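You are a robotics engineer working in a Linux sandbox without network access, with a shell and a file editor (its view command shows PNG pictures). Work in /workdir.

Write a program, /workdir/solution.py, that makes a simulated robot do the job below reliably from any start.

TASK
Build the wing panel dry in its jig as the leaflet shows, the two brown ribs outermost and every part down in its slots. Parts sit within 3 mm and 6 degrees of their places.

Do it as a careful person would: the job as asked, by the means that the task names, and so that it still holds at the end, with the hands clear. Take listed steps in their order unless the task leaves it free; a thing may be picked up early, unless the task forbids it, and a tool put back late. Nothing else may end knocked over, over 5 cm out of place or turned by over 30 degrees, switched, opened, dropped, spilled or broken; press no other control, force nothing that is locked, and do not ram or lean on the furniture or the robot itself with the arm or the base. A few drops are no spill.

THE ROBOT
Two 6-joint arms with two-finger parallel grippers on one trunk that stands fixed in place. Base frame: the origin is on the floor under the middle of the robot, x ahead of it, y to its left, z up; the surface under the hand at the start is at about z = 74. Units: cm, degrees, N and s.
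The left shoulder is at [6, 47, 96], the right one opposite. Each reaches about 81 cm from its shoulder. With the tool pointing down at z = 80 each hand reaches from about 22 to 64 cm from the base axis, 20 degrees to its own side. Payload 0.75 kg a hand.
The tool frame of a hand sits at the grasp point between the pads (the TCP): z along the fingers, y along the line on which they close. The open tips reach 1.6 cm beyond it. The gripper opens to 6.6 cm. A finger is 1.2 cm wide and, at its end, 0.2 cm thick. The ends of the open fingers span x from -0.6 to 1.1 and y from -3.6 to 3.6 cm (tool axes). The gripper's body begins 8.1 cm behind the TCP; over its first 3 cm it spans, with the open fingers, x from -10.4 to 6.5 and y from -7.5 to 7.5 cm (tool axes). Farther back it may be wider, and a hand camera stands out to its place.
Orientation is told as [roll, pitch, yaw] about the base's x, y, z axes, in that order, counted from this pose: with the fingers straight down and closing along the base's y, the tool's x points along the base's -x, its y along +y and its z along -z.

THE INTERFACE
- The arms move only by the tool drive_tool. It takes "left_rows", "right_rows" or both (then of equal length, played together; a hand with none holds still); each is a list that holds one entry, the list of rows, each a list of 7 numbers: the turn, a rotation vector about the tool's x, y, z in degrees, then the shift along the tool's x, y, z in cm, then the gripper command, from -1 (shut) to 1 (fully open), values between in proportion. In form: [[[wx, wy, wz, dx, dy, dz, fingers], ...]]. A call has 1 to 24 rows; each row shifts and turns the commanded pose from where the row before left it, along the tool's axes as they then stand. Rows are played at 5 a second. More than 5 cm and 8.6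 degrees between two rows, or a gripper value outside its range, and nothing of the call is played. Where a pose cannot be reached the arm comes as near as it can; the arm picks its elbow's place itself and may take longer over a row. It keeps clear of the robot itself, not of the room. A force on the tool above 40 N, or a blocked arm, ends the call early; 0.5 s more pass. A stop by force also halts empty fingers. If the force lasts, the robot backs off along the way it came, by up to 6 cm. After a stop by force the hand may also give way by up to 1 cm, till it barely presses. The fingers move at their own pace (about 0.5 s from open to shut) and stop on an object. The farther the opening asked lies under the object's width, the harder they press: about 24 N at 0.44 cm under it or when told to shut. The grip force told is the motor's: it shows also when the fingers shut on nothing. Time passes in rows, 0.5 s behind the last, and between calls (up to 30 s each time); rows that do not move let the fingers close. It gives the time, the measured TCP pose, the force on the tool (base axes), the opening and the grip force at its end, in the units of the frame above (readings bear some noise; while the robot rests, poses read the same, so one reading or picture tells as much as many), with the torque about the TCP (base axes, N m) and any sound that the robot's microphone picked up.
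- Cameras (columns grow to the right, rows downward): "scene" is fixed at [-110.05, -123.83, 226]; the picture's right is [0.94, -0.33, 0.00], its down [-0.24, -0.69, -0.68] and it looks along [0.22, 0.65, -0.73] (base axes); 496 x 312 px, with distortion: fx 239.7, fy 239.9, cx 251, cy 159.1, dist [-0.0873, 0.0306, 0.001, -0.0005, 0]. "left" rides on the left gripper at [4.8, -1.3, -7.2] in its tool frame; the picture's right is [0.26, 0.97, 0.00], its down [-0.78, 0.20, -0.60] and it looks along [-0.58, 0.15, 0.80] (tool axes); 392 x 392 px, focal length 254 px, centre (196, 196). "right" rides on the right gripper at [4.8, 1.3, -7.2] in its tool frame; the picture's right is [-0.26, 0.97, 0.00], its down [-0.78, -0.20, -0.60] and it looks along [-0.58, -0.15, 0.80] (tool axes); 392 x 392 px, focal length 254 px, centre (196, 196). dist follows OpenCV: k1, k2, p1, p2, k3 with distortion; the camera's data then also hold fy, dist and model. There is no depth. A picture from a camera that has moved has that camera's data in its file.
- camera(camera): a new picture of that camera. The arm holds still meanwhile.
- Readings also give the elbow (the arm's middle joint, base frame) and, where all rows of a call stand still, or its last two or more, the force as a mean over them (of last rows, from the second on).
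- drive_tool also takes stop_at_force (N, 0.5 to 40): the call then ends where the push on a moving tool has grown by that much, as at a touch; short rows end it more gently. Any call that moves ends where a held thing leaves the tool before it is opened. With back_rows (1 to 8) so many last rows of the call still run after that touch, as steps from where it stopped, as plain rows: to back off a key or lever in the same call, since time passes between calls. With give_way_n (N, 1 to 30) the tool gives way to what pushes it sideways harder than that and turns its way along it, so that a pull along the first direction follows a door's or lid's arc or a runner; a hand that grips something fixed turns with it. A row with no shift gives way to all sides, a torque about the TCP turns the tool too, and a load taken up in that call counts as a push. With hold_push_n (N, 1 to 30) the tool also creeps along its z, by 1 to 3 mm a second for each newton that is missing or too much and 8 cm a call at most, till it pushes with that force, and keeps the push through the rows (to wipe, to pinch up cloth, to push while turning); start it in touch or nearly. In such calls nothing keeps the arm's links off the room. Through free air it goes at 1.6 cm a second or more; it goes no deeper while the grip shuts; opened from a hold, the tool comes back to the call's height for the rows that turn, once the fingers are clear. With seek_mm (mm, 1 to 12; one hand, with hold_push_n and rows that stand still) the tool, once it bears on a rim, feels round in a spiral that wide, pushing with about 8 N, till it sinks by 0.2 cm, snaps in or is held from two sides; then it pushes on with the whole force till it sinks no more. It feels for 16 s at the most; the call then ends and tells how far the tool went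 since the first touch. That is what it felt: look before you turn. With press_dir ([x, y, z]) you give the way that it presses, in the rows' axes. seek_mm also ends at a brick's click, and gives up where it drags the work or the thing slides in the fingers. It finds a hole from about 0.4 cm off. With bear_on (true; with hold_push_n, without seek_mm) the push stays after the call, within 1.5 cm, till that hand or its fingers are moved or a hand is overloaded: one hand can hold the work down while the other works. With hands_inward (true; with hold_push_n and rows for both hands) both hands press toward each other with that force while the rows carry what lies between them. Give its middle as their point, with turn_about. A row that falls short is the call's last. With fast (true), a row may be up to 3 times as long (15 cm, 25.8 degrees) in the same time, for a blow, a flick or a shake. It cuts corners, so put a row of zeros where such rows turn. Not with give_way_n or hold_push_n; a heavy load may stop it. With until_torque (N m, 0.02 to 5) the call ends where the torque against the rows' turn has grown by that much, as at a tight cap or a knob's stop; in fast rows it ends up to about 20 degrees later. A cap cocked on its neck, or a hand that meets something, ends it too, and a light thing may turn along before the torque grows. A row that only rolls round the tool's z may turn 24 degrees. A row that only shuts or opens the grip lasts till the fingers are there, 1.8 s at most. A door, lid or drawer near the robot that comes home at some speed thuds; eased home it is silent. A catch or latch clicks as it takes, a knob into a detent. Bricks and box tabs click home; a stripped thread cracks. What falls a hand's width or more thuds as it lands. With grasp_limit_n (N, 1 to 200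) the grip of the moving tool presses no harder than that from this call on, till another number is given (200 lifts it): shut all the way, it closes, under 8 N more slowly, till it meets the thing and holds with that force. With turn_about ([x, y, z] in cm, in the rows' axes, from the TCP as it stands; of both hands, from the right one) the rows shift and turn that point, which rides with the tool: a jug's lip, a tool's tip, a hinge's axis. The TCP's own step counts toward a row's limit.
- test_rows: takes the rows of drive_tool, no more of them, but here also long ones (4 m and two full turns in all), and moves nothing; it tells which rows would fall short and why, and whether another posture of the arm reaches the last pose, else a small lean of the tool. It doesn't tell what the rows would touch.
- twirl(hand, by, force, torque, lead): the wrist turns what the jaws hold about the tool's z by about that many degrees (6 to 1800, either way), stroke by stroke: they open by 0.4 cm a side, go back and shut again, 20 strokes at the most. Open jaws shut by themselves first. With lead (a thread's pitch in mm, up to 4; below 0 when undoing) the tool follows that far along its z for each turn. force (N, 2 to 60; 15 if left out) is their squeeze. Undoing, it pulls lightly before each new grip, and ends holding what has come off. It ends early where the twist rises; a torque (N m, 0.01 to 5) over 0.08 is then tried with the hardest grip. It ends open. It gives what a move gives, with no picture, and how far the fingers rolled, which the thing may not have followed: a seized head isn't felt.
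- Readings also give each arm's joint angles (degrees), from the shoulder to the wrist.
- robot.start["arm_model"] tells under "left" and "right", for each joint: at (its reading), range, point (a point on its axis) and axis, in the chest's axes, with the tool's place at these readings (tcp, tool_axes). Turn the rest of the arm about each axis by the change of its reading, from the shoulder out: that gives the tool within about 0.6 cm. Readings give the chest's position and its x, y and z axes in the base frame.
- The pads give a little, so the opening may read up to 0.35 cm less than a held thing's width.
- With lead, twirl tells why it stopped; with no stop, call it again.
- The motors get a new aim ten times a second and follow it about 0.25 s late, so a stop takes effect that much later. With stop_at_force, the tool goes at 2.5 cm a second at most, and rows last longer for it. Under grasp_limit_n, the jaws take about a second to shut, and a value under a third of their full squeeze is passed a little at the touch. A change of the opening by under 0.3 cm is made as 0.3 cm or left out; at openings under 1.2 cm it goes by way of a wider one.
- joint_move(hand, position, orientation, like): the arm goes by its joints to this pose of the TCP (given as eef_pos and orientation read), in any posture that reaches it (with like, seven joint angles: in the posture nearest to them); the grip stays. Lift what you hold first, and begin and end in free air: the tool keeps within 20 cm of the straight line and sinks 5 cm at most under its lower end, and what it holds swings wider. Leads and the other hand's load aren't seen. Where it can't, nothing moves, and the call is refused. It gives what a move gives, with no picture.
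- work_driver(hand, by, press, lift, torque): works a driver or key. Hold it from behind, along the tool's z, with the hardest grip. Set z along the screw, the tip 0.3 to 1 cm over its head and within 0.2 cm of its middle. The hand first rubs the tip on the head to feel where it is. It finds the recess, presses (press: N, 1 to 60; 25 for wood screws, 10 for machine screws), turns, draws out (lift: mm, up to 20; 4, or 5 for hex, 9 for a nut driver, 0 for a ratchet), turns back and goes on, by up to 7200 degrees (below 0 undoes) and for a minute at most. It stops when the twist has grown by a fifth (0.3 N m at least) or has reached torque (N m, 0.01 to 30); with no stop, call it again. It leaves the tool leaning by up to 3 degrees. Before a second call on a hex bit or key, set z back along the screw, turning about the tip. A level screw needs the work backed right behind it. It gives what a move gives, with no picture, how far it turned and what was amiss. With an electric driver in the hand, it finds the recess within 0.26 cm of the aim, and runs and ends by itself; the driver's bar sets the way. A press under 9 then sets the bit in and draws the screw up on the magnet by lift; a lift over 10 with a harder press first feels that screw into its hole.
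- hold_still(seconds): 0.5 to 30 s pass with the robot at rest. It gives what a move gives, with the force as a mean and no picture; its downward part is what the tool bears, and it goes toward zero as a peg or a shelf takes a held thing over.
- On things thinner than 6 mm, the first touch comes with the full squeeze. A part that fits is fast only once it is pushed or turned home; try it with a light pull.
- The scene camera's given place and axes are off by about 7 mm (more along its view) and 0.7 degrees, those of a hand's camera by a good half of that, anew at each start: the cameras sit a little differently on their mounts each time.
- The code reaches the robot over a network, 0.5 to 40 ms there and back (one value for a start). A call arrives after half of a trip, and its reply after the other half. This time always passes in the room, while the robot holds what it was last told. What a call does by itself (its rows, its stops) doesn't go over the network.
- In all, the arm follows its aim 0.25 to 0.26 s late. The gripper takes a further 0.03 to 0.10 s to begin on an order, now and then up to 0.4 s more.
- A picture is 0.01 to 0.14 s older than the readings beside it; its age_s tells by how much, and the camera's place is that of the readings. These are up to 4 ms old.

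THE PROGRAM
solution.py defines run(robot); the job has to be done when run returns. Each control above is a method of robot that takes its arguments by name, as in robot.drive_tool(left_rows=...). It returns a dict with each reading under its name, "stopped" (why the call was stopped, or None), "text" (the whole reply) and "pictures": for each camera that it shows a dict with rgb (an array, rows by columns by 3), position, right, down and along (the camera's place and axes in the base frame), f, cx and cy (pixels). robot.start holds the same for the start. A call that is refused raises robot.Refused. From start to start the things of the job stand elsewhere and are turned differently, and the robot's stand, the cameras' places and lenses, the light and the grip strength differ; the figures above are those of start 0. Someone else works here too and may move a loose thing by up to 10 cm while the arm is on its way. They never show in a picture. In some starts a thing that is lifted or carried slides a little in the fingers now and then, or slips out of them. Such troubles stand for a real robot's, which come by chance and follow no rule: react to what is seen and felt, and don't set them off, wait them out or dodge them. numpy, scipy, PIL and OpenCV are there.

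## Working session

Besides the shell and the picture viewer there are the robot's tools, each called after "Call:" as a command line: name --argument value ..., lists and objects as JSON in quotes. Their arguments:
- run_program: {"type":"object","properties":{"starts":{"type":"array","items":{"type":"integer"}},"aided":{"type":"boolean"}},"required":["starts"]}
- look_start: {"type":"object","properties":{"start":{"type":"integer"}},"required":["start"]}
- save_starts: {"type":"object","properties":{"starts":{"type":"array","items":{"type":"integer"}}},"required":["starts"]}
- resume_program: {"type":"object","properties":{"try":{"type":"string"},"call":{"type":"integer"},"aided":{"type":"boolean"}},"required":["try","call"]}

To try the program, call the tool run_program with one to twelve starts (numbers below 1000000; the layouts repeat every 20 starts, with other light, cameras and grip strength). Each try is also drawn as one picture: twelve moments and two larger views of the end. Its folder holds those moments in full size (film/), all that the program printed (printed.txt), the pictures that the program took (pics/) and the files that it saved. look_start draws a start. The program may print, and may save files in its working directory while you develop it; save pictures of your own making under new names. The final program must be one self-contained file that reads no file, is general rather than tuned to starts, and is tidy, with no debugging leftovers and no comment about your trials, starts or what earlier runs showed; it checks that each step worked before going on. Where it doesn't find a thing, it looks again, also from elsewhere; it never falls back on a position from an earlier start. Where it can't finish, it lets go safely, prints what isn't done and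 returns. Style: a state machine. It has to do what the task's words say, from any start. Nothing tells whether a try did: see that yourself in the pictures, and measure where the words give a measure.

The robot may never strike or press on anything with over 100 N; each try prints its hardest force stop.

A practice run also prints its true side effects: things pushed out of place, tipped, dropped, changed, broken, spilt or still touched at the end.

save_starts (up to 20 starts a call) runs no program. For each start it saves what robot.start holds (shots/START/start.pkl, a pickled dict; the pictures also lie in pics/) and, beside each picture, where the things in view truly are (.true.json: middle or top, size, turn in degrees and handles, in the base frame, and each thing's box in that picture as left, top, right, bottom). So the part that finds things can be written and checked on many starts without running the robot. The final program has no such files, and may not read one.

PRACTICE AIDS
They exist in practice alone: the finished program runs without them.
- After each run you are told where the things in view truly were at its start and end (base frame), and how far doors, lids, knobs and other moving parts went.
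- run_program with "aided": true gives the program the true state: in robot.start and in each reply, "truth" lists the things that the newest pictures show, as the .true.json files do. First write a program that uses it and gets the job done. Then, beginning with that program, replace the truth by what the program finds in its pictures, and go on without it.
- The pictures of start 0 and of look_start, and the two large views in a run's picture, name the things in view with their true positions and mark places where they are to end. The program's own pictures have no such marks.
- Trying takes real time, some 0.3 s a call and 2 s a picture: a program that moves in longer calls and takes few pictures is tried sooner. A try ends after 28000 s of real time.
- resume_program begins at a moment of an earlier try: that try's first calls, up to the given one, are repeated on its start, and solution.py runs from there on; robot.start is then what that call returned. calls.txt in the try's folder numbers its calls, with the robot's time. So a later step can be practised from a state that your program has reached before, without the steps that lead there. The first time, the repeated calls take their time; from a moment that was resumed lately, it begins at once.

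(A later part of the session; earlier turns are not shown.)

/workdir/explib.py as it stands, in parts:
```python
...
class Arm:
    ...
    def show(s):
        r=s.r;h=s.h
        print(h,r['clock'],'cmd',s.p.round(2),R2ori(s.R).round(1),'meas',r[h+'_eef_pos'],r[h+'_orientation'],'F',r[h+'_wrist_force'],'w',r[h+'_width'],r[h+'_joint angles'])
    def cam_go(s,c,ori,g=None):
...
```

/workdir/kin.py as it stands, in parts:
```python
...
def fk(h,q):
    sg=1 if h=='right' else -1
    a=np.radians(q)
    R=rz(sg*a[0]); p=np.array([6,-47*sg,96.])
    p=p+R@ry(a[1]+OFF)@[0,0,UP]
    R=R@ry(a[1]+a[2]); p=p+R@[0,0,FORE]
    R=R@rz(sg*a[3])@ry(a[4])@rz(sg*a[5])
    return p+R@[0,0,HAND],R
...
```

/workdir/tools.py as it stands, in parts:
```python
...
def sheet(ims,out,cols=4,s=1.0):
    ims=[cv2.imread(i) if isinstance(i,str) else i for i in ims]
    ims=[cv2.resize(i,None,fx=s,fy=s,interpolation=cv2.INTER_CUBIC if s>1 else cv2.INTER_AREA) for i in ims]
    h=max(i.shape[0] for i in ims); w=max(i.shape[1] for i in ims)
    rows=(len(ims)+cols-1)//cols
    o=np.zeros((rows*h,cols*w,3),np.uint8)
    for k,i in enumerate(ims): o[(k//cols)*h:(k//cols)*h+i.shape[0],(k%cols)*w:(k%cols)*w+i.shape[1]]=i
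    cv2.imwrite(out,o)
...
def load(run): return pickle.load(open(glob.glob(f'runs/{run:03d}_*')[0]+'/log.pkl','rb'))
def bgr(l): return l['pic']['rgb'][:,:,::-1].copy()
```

View /workdir/tmp/a.png

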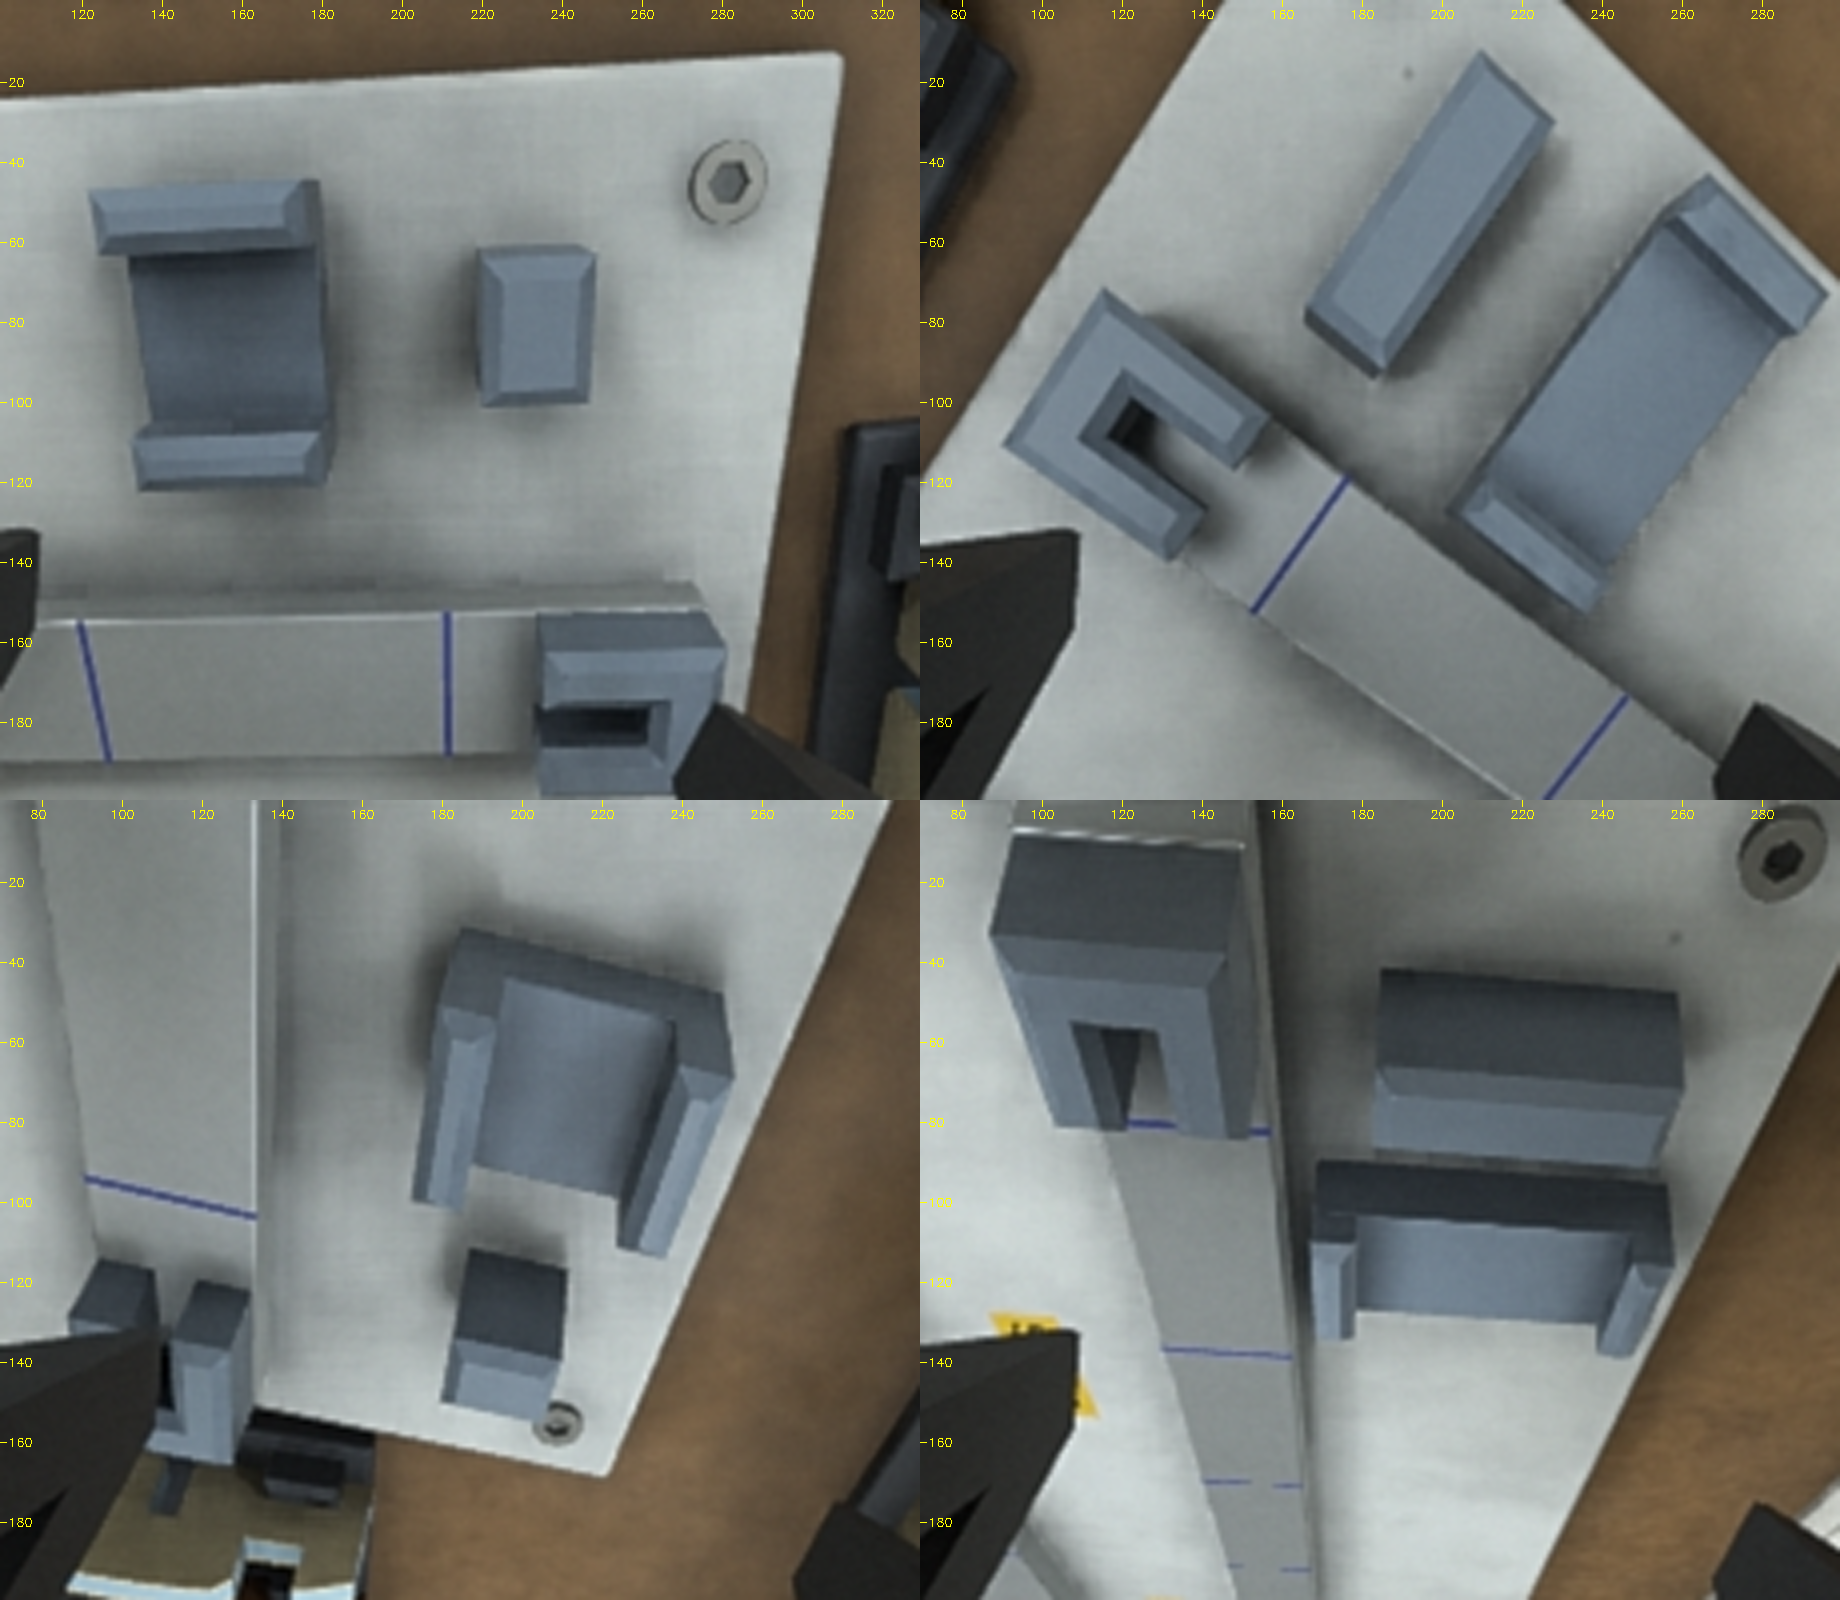

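View /workdir/tmp/b.png

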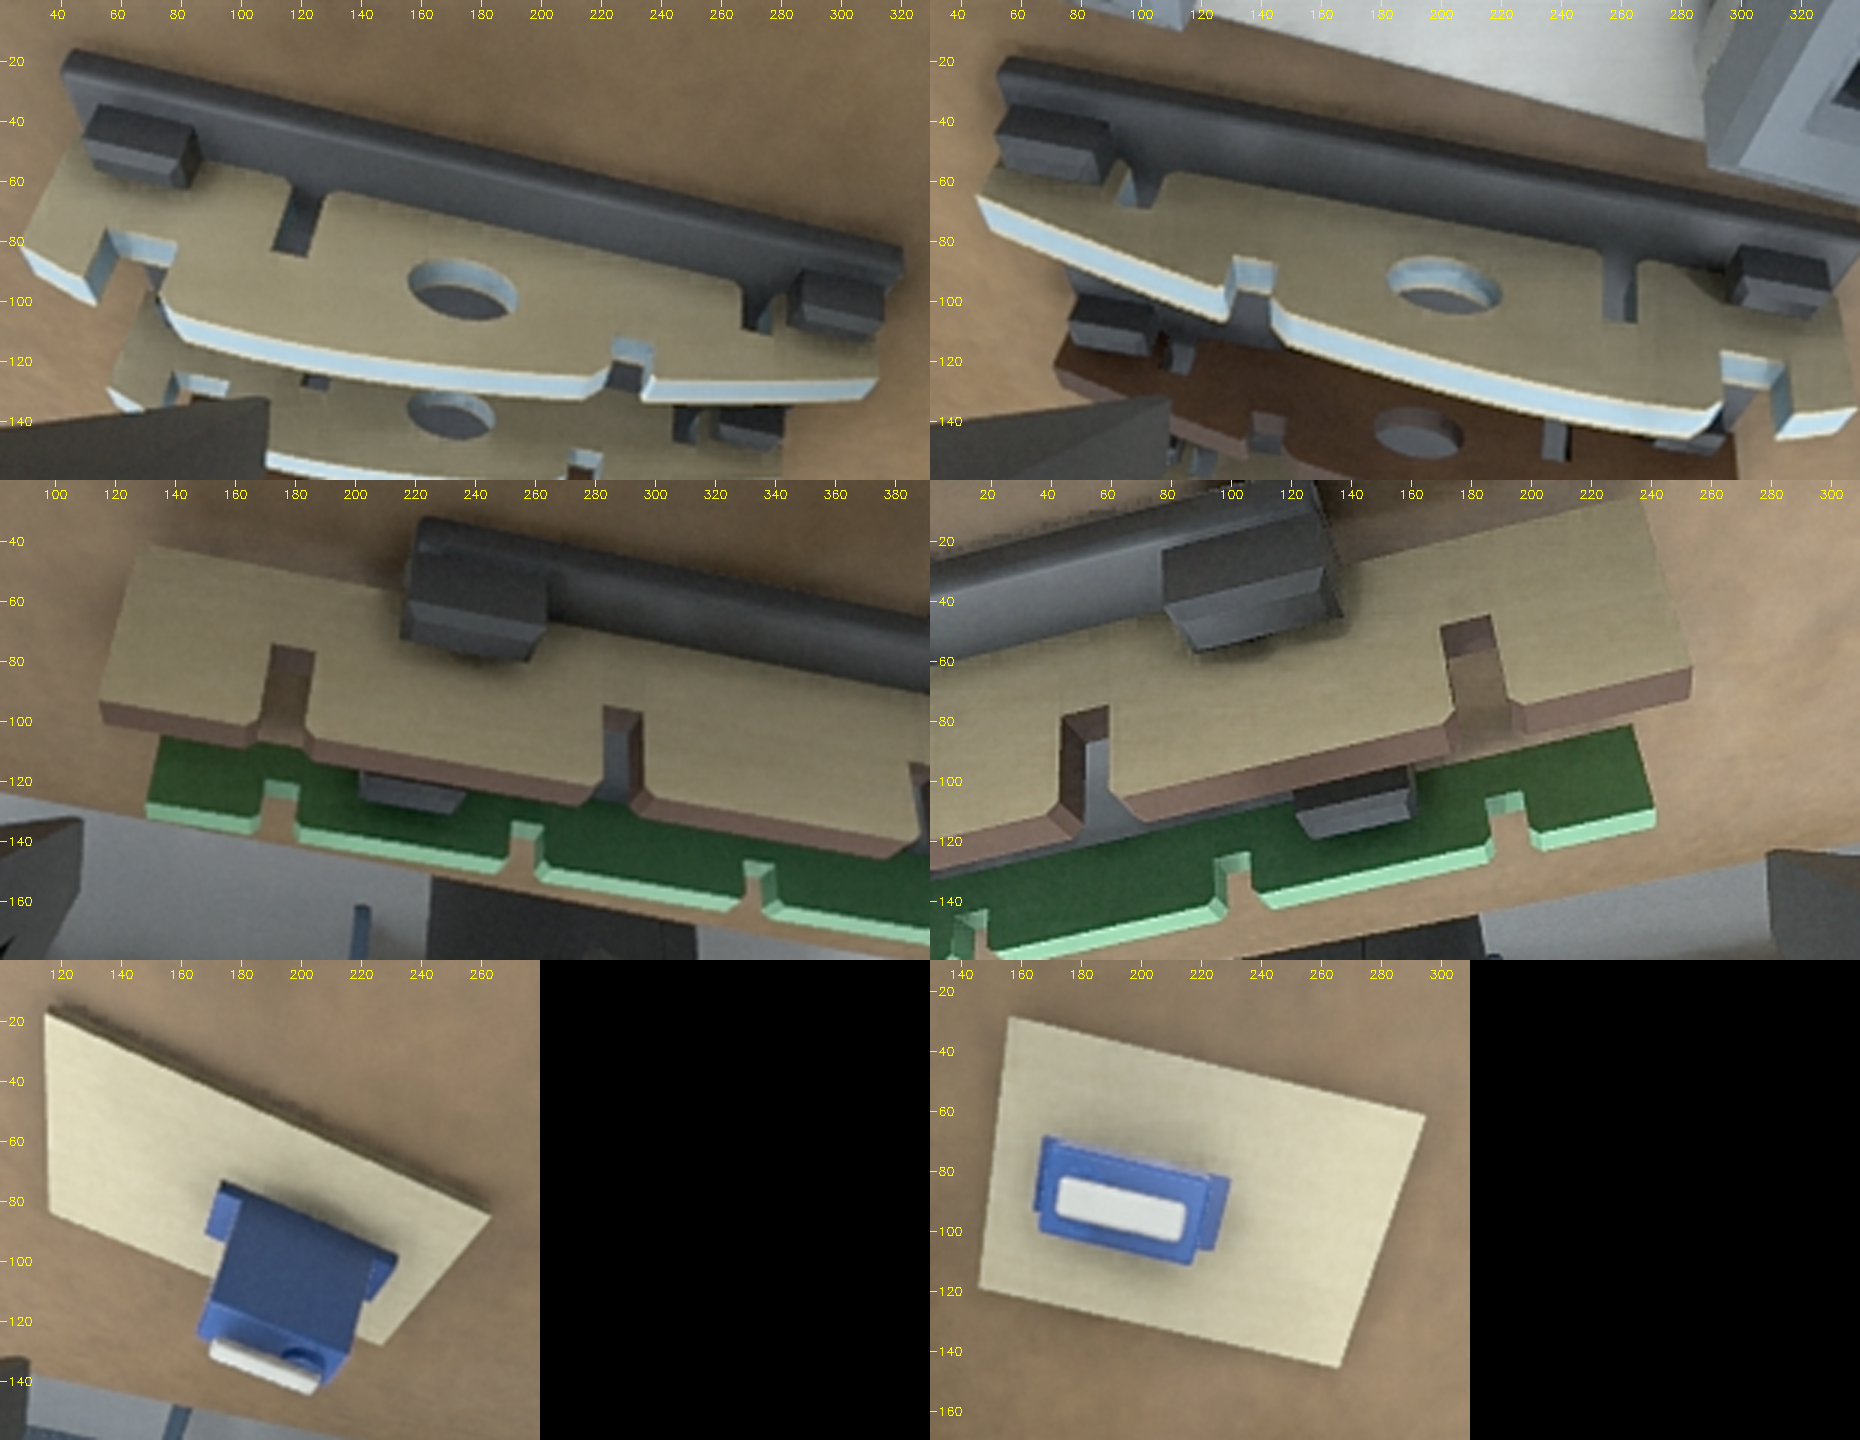

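```bash
mkdir -p /workdir/dev; cd /workdir; cat > dev/vis0.py <<'E'
import cv2, numpy as np
from scipy.spatial.transform import Rotation as Rot
def pose(R=None,p=(0,0,0)):
    T=np.eye(4); T[:3,3]=p
    if R is not None: T[:3,:3]=R
    return T
def inv(T): return pose(T[:3,:3].T,-T[:3,:3].T@T[:3,3])
def app(T,P): return np.asarray(P,float)@T[:3,:3].T+T[:3,3]
def exp6(x): return pose(cv2.Rodrigues(np.array(x[3:6],float))[0],x[:3])
def log6(T): return np.r_[T[:3,3],Rot.from_matrix(T[:3,:3]).as_rotvec()]
def place(x,y,z,yaw=0): return exp6([x,y,z,0,0,np.radians(yaw)])
class Shape:
    def __init__(s): s.V=[];s.F=[];s.C=[];s.E=[]
    def face(s,idx,col): s.F.append(np.array(idx)); s.C.append(col)
    def loft(s,rings,side,caps,smooth=False):
        n=len(rings[0]); b=len(s.V)
        a=np.array(rings[0],float); nn=np.cross(a,np.roll(a,-1,0)).sum(0)
        if nn@(np.mean(rings[-1],0)-a.mean(0))<0: rings=[r[::-1] for r in rings]
        for r in rings: s.V+=[tuple(p) for p in r]
        for k in range(len(rings)):
            for i in range(n):
                j=(i+1)%n; o=b+k*n
                s.E.append((o+i,o+j))
                if k: s.face([o-n+i,o-n+j,o+j,o+i],side); s.E.append((o-n+i,o+i))
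        s.face(range(b+n-1,b-1,-1),caps); s.face(range(len(s.V)-n,len(s.V)),caps)
    def box(s,x0,x1,y0,y1,z0,z1,col,c=0):
        x0,x1=min(x0,x1),max(x0,x1);y0,y1=min(y0,y1),max(y0,y1)
        r=lambda z,d:[(x0+d,y0+d,z),(x1-d,y0+d,z),(x1-d,y1-d,z),(x0+d,y1-d,z)]
        s.loft([r(z0,0),r(z1-c,0),r(z1,c)] if c else [r(z0,0),r(z1,0)],col,col)
    def slab(s,prof,t,side,caps,axis=1):
        f=(lambda u,v,w:(u,w,v)) if axis==1 else (lambda u,v,w:(w,u,v))
        s.loft([[f(u,v,w) for u,v in prof] for w in(-t/2,t/2)],side,caps)
    def decal(s,P,col):
        b=len(s.V); s.V+=[tuple(p) for p in P]; n=len(P)
        s.face(range(b,b+n),col); s.E+=[(b+i,b+(i+1)%n) for i in range(n)]
    def patch(s,x,y,dx,dy,z,col): s.decal([(x-dx/2,y-dy/2,z),(x+dx/2,y-dy/2,z),(x+dx/2,y+dy/2,z),(x-dx/2,y+dy/2,z)],col)
    def done(s,normals=True):
        s.V=np.array(s.V,float); s.E=np.array(s.E).reshape(-1,2)
        if normals:
            N=np.array([np.cross(s.V[f],s.V[np.roll(f,-1)]).sum(0) for f in s.F]); s.N=N/np.linalg.norm(N,axis=1)[:,None]
            s.first=np.array([f[0] for f in s.F]); s.col=np.array([COL[c] for c in s.C],float)
        return s
COL=dict(table=(125,92,58),plate=(165,170,167),rail=(132,136,135),block=(105,122,138),mark=(55,58,135),label=(190,155,25),white=(185,187,180),screw=(135,138,130),
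 ply=(190,175,120),burnt=(92,62,52),green=(50,105,55),lime=(110,185,125),foam=(185,208,215),brown=(88,50,30),brownedge=(80,55,48),rack=(62,66,72),
 servo=(45,75,165),horn=(210,212,205),tray=(195,187,140),carbon=(38,39,42),spruce=(215,155,80),nose=(60,62,62),tail=(215,208,165),finger=(28,28,28),unknown=(110,110,110))
F=254.4; C0=195.5; SIZE=392; NEAR=0.8
def proj(P): return P[...,:2]/P[...,2:]*F+C0
def render(items,up):
    """items: (shape, pose in the camera's frame)"""
    ids=np.zeros((SIZE,SIZE),np.int32); zb=np.zeros((SIZE,SIZE),np.float32)
    planes=[np.zeros(3)]; cols=[COL['unknown']]; owner=[(-1,-1)]
    ax=((np.arange(SIZE)-C0)/F).astype(np.float32)
    for b,(sh,T) in enumerate(items):
        V=app(T,sh.V); N=sh.N@T[:3,:3].T; d=np.einsum('ij,ij->i',N,V[sh.first])
        shade=0.62+0.38*np.clip(N@up,-0.4,1)
        for k in np.flatnonzero(d<-1e-6):
            P=V[sh.F[k]]
            if P[:,2].min()<NEAR:
                if P[:,2].max()<=NEAR: continue
                Q=[]
                for p,q in zip(P,np.roll(P,-1,0)):
                    if p[2]>=NEAR: Q.append(p)
                    if (p[2]>=NEAR)!=(q[2]>=NEAR): Q.append(p+(q-p)*(NEAR-p[2])/(q[2]-p[2]))
                P=np.array(Q)
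            uv=proj(P); lo=np.maximum(np.floor(uv.min(0)),0).astype(int); hi=np.minimum(np.ceil(uv.max(0))+1,SIZE).astype(int)
            if hi[0]<=lo[0] or hi[1]<=lo[1]: continue
            m=np.zeros((hi[1]-lo[1],hi[0]-lo[0]),np.uint8)
            cv2.fillPoly(m,[np.round((uv-lo)*16).astype(np.int32)],1,8,4)
            pl=N[k]/d[k]; w=np.minimum(pl[0]*ax[lo[0]:hi[0]]+(pl[1]*ax[lo[1]:hi[1]]+pl[2])[:,None],1/P[:,2].min())
            win=np.s_[lo[1]:hi[1],lo[0]:hi[0]]; m=(m>0)&(w>zb[win])
            zb[win][m]=w[m]; ids[win][m]=len(planes)
            planes.append(pl); cols.append(sh.col[k]*shade[k]); owner.append((b,k))
    return ids,np.array(planes),np.array(cols,np.float32),np.array(owner)
def sample(img,uv):
    sh=uv.shape[:-1]; m=uv.reshape(sh[0],-1,2).astype(np.float32)
    return cv2.remap(img,m,None,cv2.INTER_LINEAR,borderMode=cv2.BORDER_REPLICATE).reshape(*sh,*img.shape[2:])
FEAT=np.array([[1/3,1/3,1/3],[1.2,0,-1.2],[-1,2,-1]],np.float32).T
def feat(c): return np.log(np.maximum(c,0)+10)@FEAT
def edge_points(sh,T,step):
    V=app(T,sh.V); A,B=V[sh.E[:,0]],V[sh.E[:,1]]
    t0=np.zeros(len(A)); t1=np.ones(len(A)); k=(C0+2)/F
    for n,o in(((0,0,1),-NEAR),((1,0,k),0),((-1,0,k),0),((0,1,k),0),((0,-1,k),0)):
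        a,b=A@n+o,B@n+o; t=a/np.where(a==b,1e-9,a-b)
        t0=np.where(a<0,np.maximum(t0,np.where(b<0,2,t)),t0); t1=np.where(b<0,np.minimum(t1,t),t1)
    e=np.flatnonzero(t1>t0); P=A[e]+t0[e,None]*(B-A)[e]; Q=A[e]+t1[e,None]*(B-A)[e]
    d=proj(Q)-proj(P); L=np.linalg.norm(d,axis=1); n=np.where(L>4,np.maximum(1,((L-2)/step).astype(int)),0)
    i=np.repeat(np.arange(len(e)),n); u=(np.arange(len(i))-np.repeat(np.cumsum(n)-n,n)+0.5)/n[i]
    u=0.5+(u-0.5)*(1-2/L[i]); u=u*P[i,2]/(u*P[i,2]+(1-u)*Q[i,2])
    t=t0[e][i]+u*(t1-t0)[e][i]; d=d[i]/L[i,None]
    return e[i],t,P[i]+u[:,None]*(Q-P)[i],np.c_[-d[:,1],d[:,0]]
def edges(items,up,which,mask,step=4):
    ids,planes,cols,owner=render(items,up); art=cv2.GaussianBlur(cols[ids],(0,0),0.7)
    out=[]
    for b in which:
        sh,T=items[b]; e,t,P,n=edge_points(sh,T,step)
        if not len(e): continue
        uv=proj(P); vis=np.zeros(len(e),bool); ok=(np.abs(uv-C0)<C0-3).all(1)
        for s in(-1.2,1.2):
            x,y=np.clip(np.round(uv+s*n).astype(int),0,SIZE-1).T
            f=ids[y,x]; w=np.einsum('ij,ij->i',planes[f],P)
            vis|=(np.abs(w-1)*P[:,2]<0.03)&(owner[f,0]==b); ok&=~mask[y,x]
        c=sample(art,uv[:,None]+np.array([-1.5,1.5])[:,None]*n[:,None])
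        ok&=vis&(np.linalg.norm(feat(c[:,1])-feat(c[:,0]),axis=1)>0.1)
        out.append((np.full(ok.sum(),b),e[ok],t[ok],P[ok],n[ok],c[ok]))
    if not out: return None,art
    return [np.concatenate(x) for x in zip(*out)],art
def match(img,P,n,c,R,K=3):
    uv=proj(P); s=np.arange(-R-2.5,R+3); tan=np.c_[n[:,1],-n[:,0]]
    pts=uv[:,None]+s[:,None]*n[:,None]
    prof=sum(sample(img,pts+o*tan[:,None]) for o in(-1.2,0,1.2))/3
    f=feat(prof); e=feat(c[:,1])-feat(c[:,0]); m=f[:,3:]-f[:,:-3]
    sim=2*np.einsum('isk,ik->is',m,e)/((m*m).sum(2)+(e*e).sum(1)[:,None]+0.004)
    u=np.einsum('ik,jk->ij',e,FEAT); u/=np.linalg.norm(u,axis=1)[:,None]
    loc=np.einsum('isk,ik->is',prof,c[:,1]-c[:,0])
    g=loc[:,2:-1]-loc[:,1:-2]+0.5*(loc[:,3:]-loc[:,:-3])
    a,b,d=g[:,:-2],g[:,1:-1],g[:,2:]
    pk=(b>=a)&(b>d)&(b>0); sim=np.clip(sim[:,1:-1],0,1)**2
    pos=np.arange(-R,R+1)+np.where(pk,0.5*(a-d)/np.minimum(a-2*b+d,-1e-6),0)
    w=sim*pk; k=np.argsort(-w,1)[:,:K]
    return np.take_along_axis(pos,k,1),np.take_along_axis(w,k,1),sim
def jac(P,n):
    g=np.c_[n*F/P[:,2:],-(n*P[:,:2]).sum(1)*F/P[:,2]**2]
    return g,np.c_[g,np.cross(P,g)]
def soft(pos,w,pred,sig):
    r=w*np.exp(-0.5*((pos-pred[:,None])/sig)**2); tot=r.sum(1)
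    return (r*pos).sum(1)/(tot+1e-9),tot/(tot+0.08),r.max(1)
E
cat > dev/models0.py <<'E'
from vis0 import *
PAR=dict(px=11.0,py=19.8,pz=1.2,xm=-4.05,xr=3.45,rw=1.0,ry=18.5,rz=2.0,by0=16.3,by1=17.6,bz=3.5,bzr=3.3,bs=0.33,bc=0.25,mw=0.1,mp=5.0,
 ly0=11.4,ly1=13.6,lx0=-10.1,lx1=-9.45,lx2=-7.55,lx3=-6.9,lzb=2.0,lz=3.4,lc=0.2,sy0=15.4,sy1=16.6,sx0=-9.3,sx1=-7.8,sz=3.4,
 ty0=11.4,ty1=13.6,tx0=4.9,tx1=5.55,tx2=9.45,tx3=10.1,tzb=2.0,tz=2.8,ux0=5.8,ux1=9.2,uz=2.8,
 scx=9.7,scy=18.5,scr=0.5,lbx=-0.3,lby=7.5,lbdx=1.1,lbdy=3.0,nx=-10.2,ndx=1.2,ndy=4.0,
 mh=2.9,md=1.45,rh=1.8,rd=0.9,sw=0.375,sc=0.2,
 r_n=-6.65,r_t=6.65,r_m=-3.02,r_r=4.48,r_w=0.33,r_hm=1.45,r_hr=0.9,r_c=0.2,r_tx=-5.03,r_tw=0.58,r_tz=1.55,r_sx=2.38,r_sw=0.38,r_sz=1.8,
 h0=2.3,h1=2.5,h2=2.8,h3=2.98,h4=2.97,h5=2.8,h6=2.5,h7=2.3,h8=1.85,h9=1.3,hx=-0.1,hz=1.45,hr=0.85,rt=0.6,
 kx=6.6,ky=11.8,kz=0.6,kcx0=5.0,kcx1=6.5,kcy0=0.35,kcy1=0.85,kcz=1.5,kp=3.5,
 gx=3.2,gy=13.5,gz=0.6,gcy0=11.4,gcx0=0.3,gcx1=0.9,gcz=1.7,
 vx=3.4,vy=2.1,vz=0.3,v0=-2.2,v1=0.1,vw=0.6,vh=2.5,vf=0.4,vfz=0.5,vn0=-2.0,vn1=-0.1,vnw=0.3,vnz0=2.75,vnz=2.95)
class NS:
    def __init__(s,d): s.__dict__.update(d)
def ring(r,n=12): return [(r*np.cos(a),r*np.sin(a)) for a in np.arange(n)*2*np.pi/n]
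def jig(p):
    s=Shape(); s.box(-p.px,p.px,-p.py,p.py,0,p.pz,'plate')
    for x,bz in((p.xm,p.bz),(p.xr,p.bzr)):
        s.box(x-p.rw,x+p.rw,-p.ry,p.ry,p.pz,p.rz,'rail')
        for k in range(-3,4): s.patch(x,k*p.mp,2*p.rw,p.mw,p.rz+0.01,'mark')
        for g in(-1,1):
            r=lambda z,d:[(x+a,g*b,z) for a,b in((-p.rw+d,p.by0+d),(-p.bs-d,p.by0+d),(-p.bs-d,p.by1+d),(p.bs+d,p.by1+d),(p.bs+d,p.by0+d),(p.rw-d,p.by0+d),(p.rw-d,p.ry-d),(-p.rw+d,p.ry-d))]
            s.loft([r(p.rz,0),r(bz-p.bc,0),r(bz,p.bc)],'block','block')
    for g in(-1,1):
        s.box(p.lx0,p.lx3,g*p.ly0,g*p.ly1,p.pz,p.lzb,'block')
        for a,b in((p.lx0,p.lx1),(p.lx2,p.lx3)): s.box(a,b,g*p.ly0,g*p.ly1,p.lzb,p.lz,'block',p.lc)
        s.box(p.sx0,p.sx1,g*p.sy0,g*p.sy1,p.pz,p.sz,'block',p.lc)
        s.box(p.tx0,p.tx3,g*p.ty0,g*p.ty1,p.pz,p.tzb,'block')
        for a,b in((p.tx0,p.tx1),(p.tx2,p.tx3)): s.box(a,b,g*p.ty0,g*p.ty1,p.tzb,p.tz,'block',p.lc)
        s.box(p.ux0,p.ux1,g*p.sy0,g*p.sy1,p.pz,p.uz,'block',p.lc)
        s.patch(p.lbx,g*p.lby,p.lbdx,p.lbdy,p.pz+0.01,'label')
    s.patch(p.nx,0,p.ndx,p.ndy,p.pz+0.01,'white')
    return s
def spar(p,main):
    h,d=(p.mh,p.md) if main else(p.rh,p.rd); pr=[(17.5,h),(17.5,0),(-17.5,0),(-17.5,h)]
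    for k in range(-3,4):
        y=k*p.mp; pr+=[(y-p.sw-p.sc,h),(y-p.sw,h-p.sc),(y-p.sw,d),(y+p.sw,d),(y+p.sw,h-p.sc),(y+p.sw+p.sc,h)]
    s=Shape(); s.slab(pr,0.5,*(('burnt','ply') if main else('lime','green')),axis=0); return s
def rib(p,end):
    def cut(x,w,z,za,zb,c): return [(x-w-abs(c),za),(x-w,za+c),(x-w,z),(x+w,z),(x+w,zb+c),(x+w+abs(c),zb)]
    bot=[(p.r_n,0)]+cut(p.r_m,p.r_w,p.r_hm,0,0,p.r_c)+cut(p.r_r,p.r_w,p.r_hr,0,0,p.r_c)+[(p.r_t,0)]
    top=[(p.r_n,p.h0)]+cut(p.r_tx,p.r_tw,p.r_tz,p.h1,p.h2,-p.r_c)+[(-2.7,p.h3),(-1.2,p.h4),(0.3,p.h5)]+cut(p.r_sx,p.r_sw,p.r_sz,p.h6,p.h7,-p.r_c)+[(4.8,p.h8),(p.r_t,p.h9)]
    s=Shape(); s.slab(bot+top[::-1],p.rt,*(('brownedge','brown') if end else('foam','ply')))
    for g in(-1,1): s.decal([(p.hx+a,g*(p.rt/2+0.005),p.hz-g*b) for a,b in ring(p.hr)],'rack')
    return s
def ribrack(p):
    s=Shape(); s.box(-p.kx,p.kx,-p.ky,p.ky,0,p.kz,'rack')
    for k in range(-3,4):
        for g in(-1,1):
            for f in(-1,1): s.box(f*p.kcx0,f*p.kcx1,k*p.kp+g*p.kcy0,k*p.kp+g*p.kcy1,p.kz,p.kcz,'rack',0.15)
    return s
def sparrack(p):
    s=Shape(); s.box(-p.gx,p.gx,-p.gy,p.gy,0,p.gz,'rack')
    for x in(-2,2):
        for g in(-1,1):
            for f in(-1,1): s.box(x+g*p.gcx0,x+g*p.gcx1,f*p.gcy0,f*p.gy,p.gz,p.gcz,'rack',0.2)
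    return s
def servo(p):
    s=Shape(); s.box(-p.vx,p.vx,-p.vy,p.vy,0,p.vz,'tray'); s.box(p.v0-p.vf,p.v1+p.vf,-p.vw,p.vw,p.vz,p.vfz,'servo')
    s.box(p.v0,p.v1,-p.vw,p.vw,p.vfz,p.vh,'servo'); s.box(p.vn0,p.vn1,-p.vnw,p.vnw,p.vnz0,p.vnz,'horn'); return s
def table():
    s=Shape(); s.patch(0,0,200,200,0,'table'); s.E=[]; return s.done()
BUILD=dict(jig=jig,main=lambda p:spar(p,True),rear=lambda p:spar(p,False),rib=lambda p:rib(p,False),end=lambda p:rib(p,True),ribrack=ribrack,sparrack=sparrack,servo=servo)
E
cat > dev/fit0.py <<'E'
import sys; sys.path[:0]=['/workdir','/workdir/dev']
from models0 import *
from tools import *
import kin
np.set_printoptions(suppress=True,precision=2,linewidth=200)
CAMP={'left':np.array([4.8,-1.3,-7.2]),'right':np.array([4.8,1.3,-7.2])}
CAMR={'left':Rot.from_rotvec([-31.18,-23.96,72.45],degrees=True).as_matrix(),'right':Rot.from_rotvec([-25.71,-33.38,100.83],degrees=True).as_matrix()}
R0=np.diag([-1.,1,-1])
def readq(l):
    h=l['hand'];r=l['read']; q=np.delete(r[h+'_joint angles'],2); return q
def camfk(l):
    h=l['hand']; p,R=kin.fk(h,readq(l)); return pose(R,p)@pose(CAMR[h],CAMP[h])
def fingermask(L,h):
    ims=np.array([l['pic']['rgb'].max(2) for l in L if l['hand']==h and l['g']==1]); m=(np.percentile(ims,90,axis=0)<75).astype(np.uint8)
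    m=cv2.morphologyEx(m,cv2.MORPH_CLOSE,np.ones((25,25))); return cv2.dilate(m,np.ones((7,7)))>0
def track(img,scene,cam,mask,sp=(1.0,0.06),coarse=True,its=((12,4),(5,1.5),(3,0.8),(3,0.6))):
    cam0=cam.copy(); pri=np.diag(1/np.repeat(sp,3)**2); rng=np.random.default_rng(0)
    for it,(R,sig) in enumerate((((30,0),) if coarse else())+its):
        items=[(s,inv(cam)@T) for s,T in scene]
        E,art=edges(items,cam[2,:3],range(len(items)),mask)
        if E is None or len(E[0])<10: return cam,0,0,None
        b,e,t,P,n,c=E; pos,w,sim=match(img,P,n,c,R); J=-jac(P,n)[1]
        if sig==0:
            sim=cv2.dilate(sim.astype(np.float32),np.ones((1,3))); sim=cv2.GaussianBlur(sim,(9,1),2,sigmaY=0)
            x=np.zeros(6); sc=np.repeat(sp,3)*np.array([.5,.5,.5,.7,.7,.4]); k=rng.choice(len(P),min(len(P),400),replace=False)
            for f in(1,.5,.3,.15):
                X=x+f*sc*rng.standard_normal((3000,6)); d=np.round(X@J[k].T).astype(int)
                S=(sim[k,np.clip(d+R,0,2*R)]*(abs(d)<R)).mean(1); x=X[S.argmax()]
            cam=cam@exp6(x); continue
        x=np.zeros(6); x0=log6(inv(cam0)@cam)
        for s in np.geomspace(max(sig,R/3),sig,6):
            tgt,ww,q=soft(pos,w,J@x,s); W=ww/(4*max(s,1)**2)
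            H=J.T@(J*W[:,None])+pri; x=np.linalg.solve(H,J.T@(W*tgt)-pri@x0)
        cam=cam@exp6(x)
    return cam,q.mean(),len(q),np.linalg.inv(H)
def overlay(l,scene,cam,mask,s=2):
    im=cv2.resize(bgr(l),None,fx=s,fy=s,interpolation=cv2.INTER_CUBIC); items=[(sh,inv(cam)@T) for sh,T in scene]
    E,art=edges(items,cam[2,:3],range(len(items)),mask,3)
    if E is not None:
        for u in (proj(E[3])+0.5)*s-0.5: cv2.circle(im,tuple(np.round(u*16).astype(int)),12,(0,0,255),-1,cv2.LINE_AA,4)
    return im
if __name__=='__main__':
    L=load(5); p=NS(PAR); M={h:fingermask(L,h) for h in('left','right')}
    scene=[(table(),place(50,0,74)),(jig(p).done(),place(50.3,-2.7,74,0))]
    ims=[]
    import time
    for k in(6,9,23,27,29,32,63,69):
        l=L[k]; t=time.time(); cam,sc,n,_=track(l['pic']['rgb'].astype(np.float32),scene,camfk(l),M[l['hand']])
        print(k,sc,n,log6(inv(camfk(l))@cam)*[1,1,1,57,57,57],time.time()-t)
        ims.append(overlay(l,scene,cam,M[l['hand']],1.25))
    sheet(ims,'tmp/a.png',4)
E
python3 dev/fit0.py
```

```text
Traceback (most recent call last):
  File "/workdir/dev/fit0.py", line 48, in <module>
    l=L[k]; t=time.time(); cam,sc,n,_=track(l['pic']['rgb'].astype(np.float32),scene,camfk(l),M[l['hand']])
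                                      ~~~~~^^^^^^^^^^^^^^^^^^^^^^^^^^^^^^^^^^^^^^^^^^^^^^^^^^^^^^^^^^^^^^^^
  File "/workdir/dev/fit0.py", line 20, in track
    E,art=edges(items,cam[2,:3],range(len(items)),mask)
          ~~~~~^^^^^^^^^^^^^^^^^^^^^^^^^^^^^^^^^^^^^^^^
  File "/workdir/dev/vis0.py", line 95, in edges
    sh,T=items[b]; e,t,P,n=edge_points(sh,T,step)
                           ~~~~~~~~~~~^^^^^^^^^^^
  File "/workdir/dev/vis0.py", line 80, in edge_points
    V=app(T,sh.V); A,B=V[sh.E[:,0]],V[sh.E[:,1]]
                       ~^^^^^^^^^^^
IndexError: arrays used as indices must be of integer (or boolean) type
```

View /workdir/tmp/a.png

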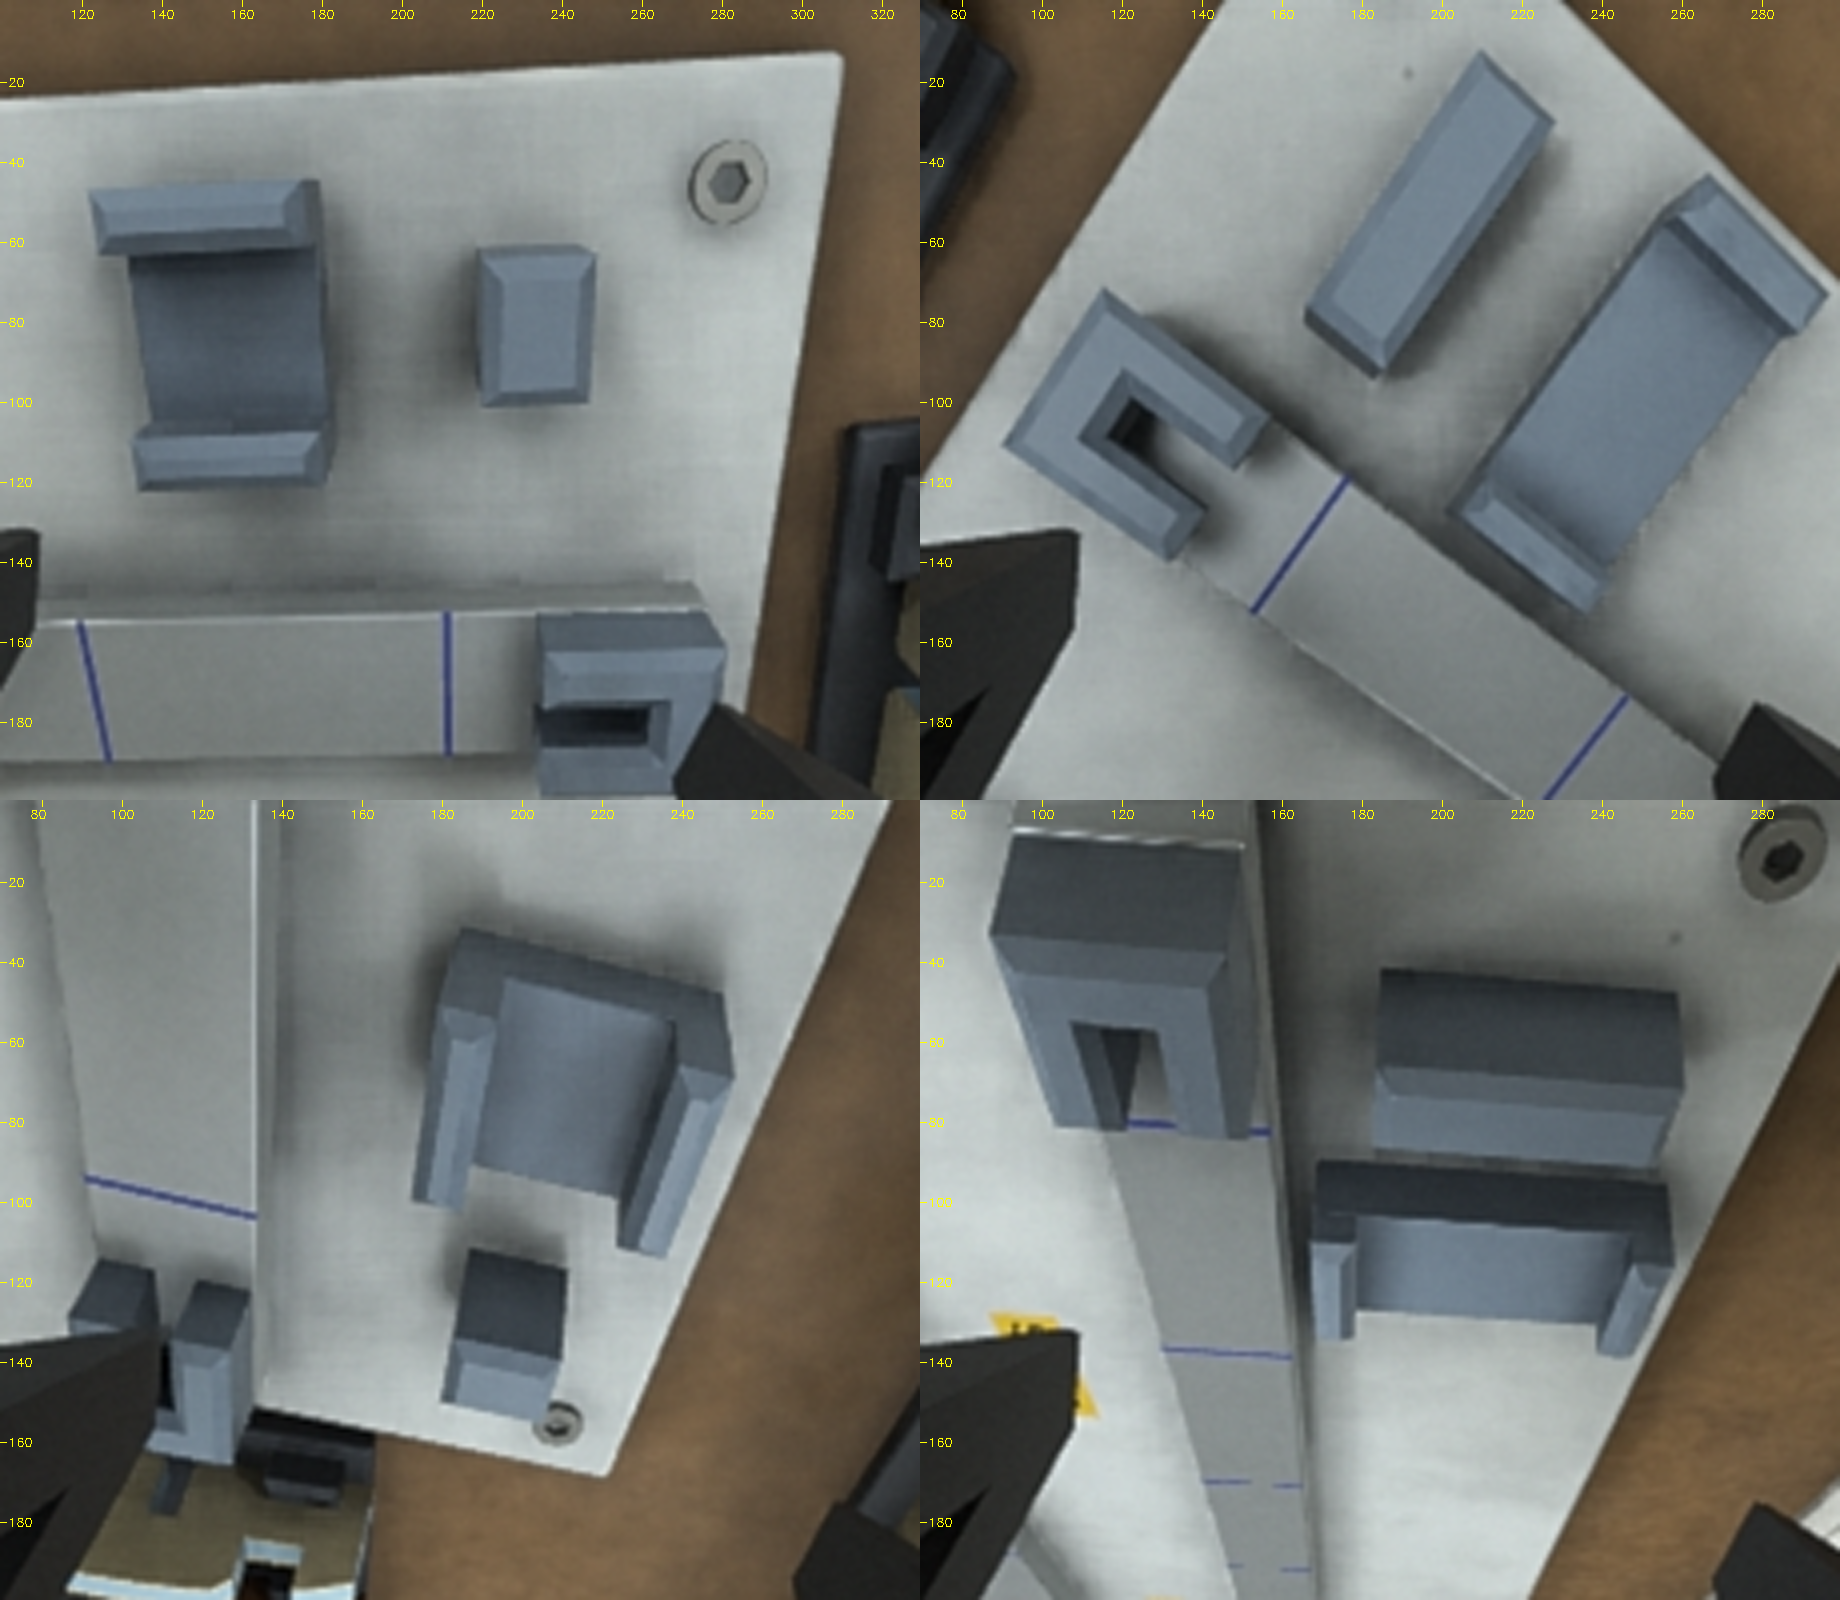

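```bash
cd /workdir; sed -i 's/s.E=np.array(s.E).reshape/s.E=np.array(s.E,int).reshape/' dev/vis0.py; rm tmp/a.png; python3 dev/fit0.py
```

```text
6 0.2870185989976499 892 [ 0.86 -1.25 -0.56  0.38 -1.68 -5.94] 0.2195298671722412
9 0.26605645958308716 410 [ 0.91 -0.25  0.28  0.36  2.55 -0.44] 0.1734633445739746
23 0.1851213987264279 914 [-1.92  0.88 -0.15  0.45  3.26 -3.44] 0.21864962577819824
27 0.35318093951521506 840 [-1.5   0.2   0.17 -2.31  2.44 -3.1 ] 0.2080080509185791
29 0.1954465522017256 906 [-2.3   0.09 -0.73 -1.09  4.3  -2.86] 0.20882368087768555
32 0.25302926383386876 946 [ 1.01 -0.36 -0.92 -0.28 -0.52 -6.09] 0.2091221809387207
63 0.261439039201576 905 [ 0.58 -0.8   0.06  0.48 -0.42 -3.41] 0.19260311126708984
69 0.2302756198339332 768 [ 0.77 -0.55 -0.07  1.03 -0.72 -3.31] 0.21036601066589355
```

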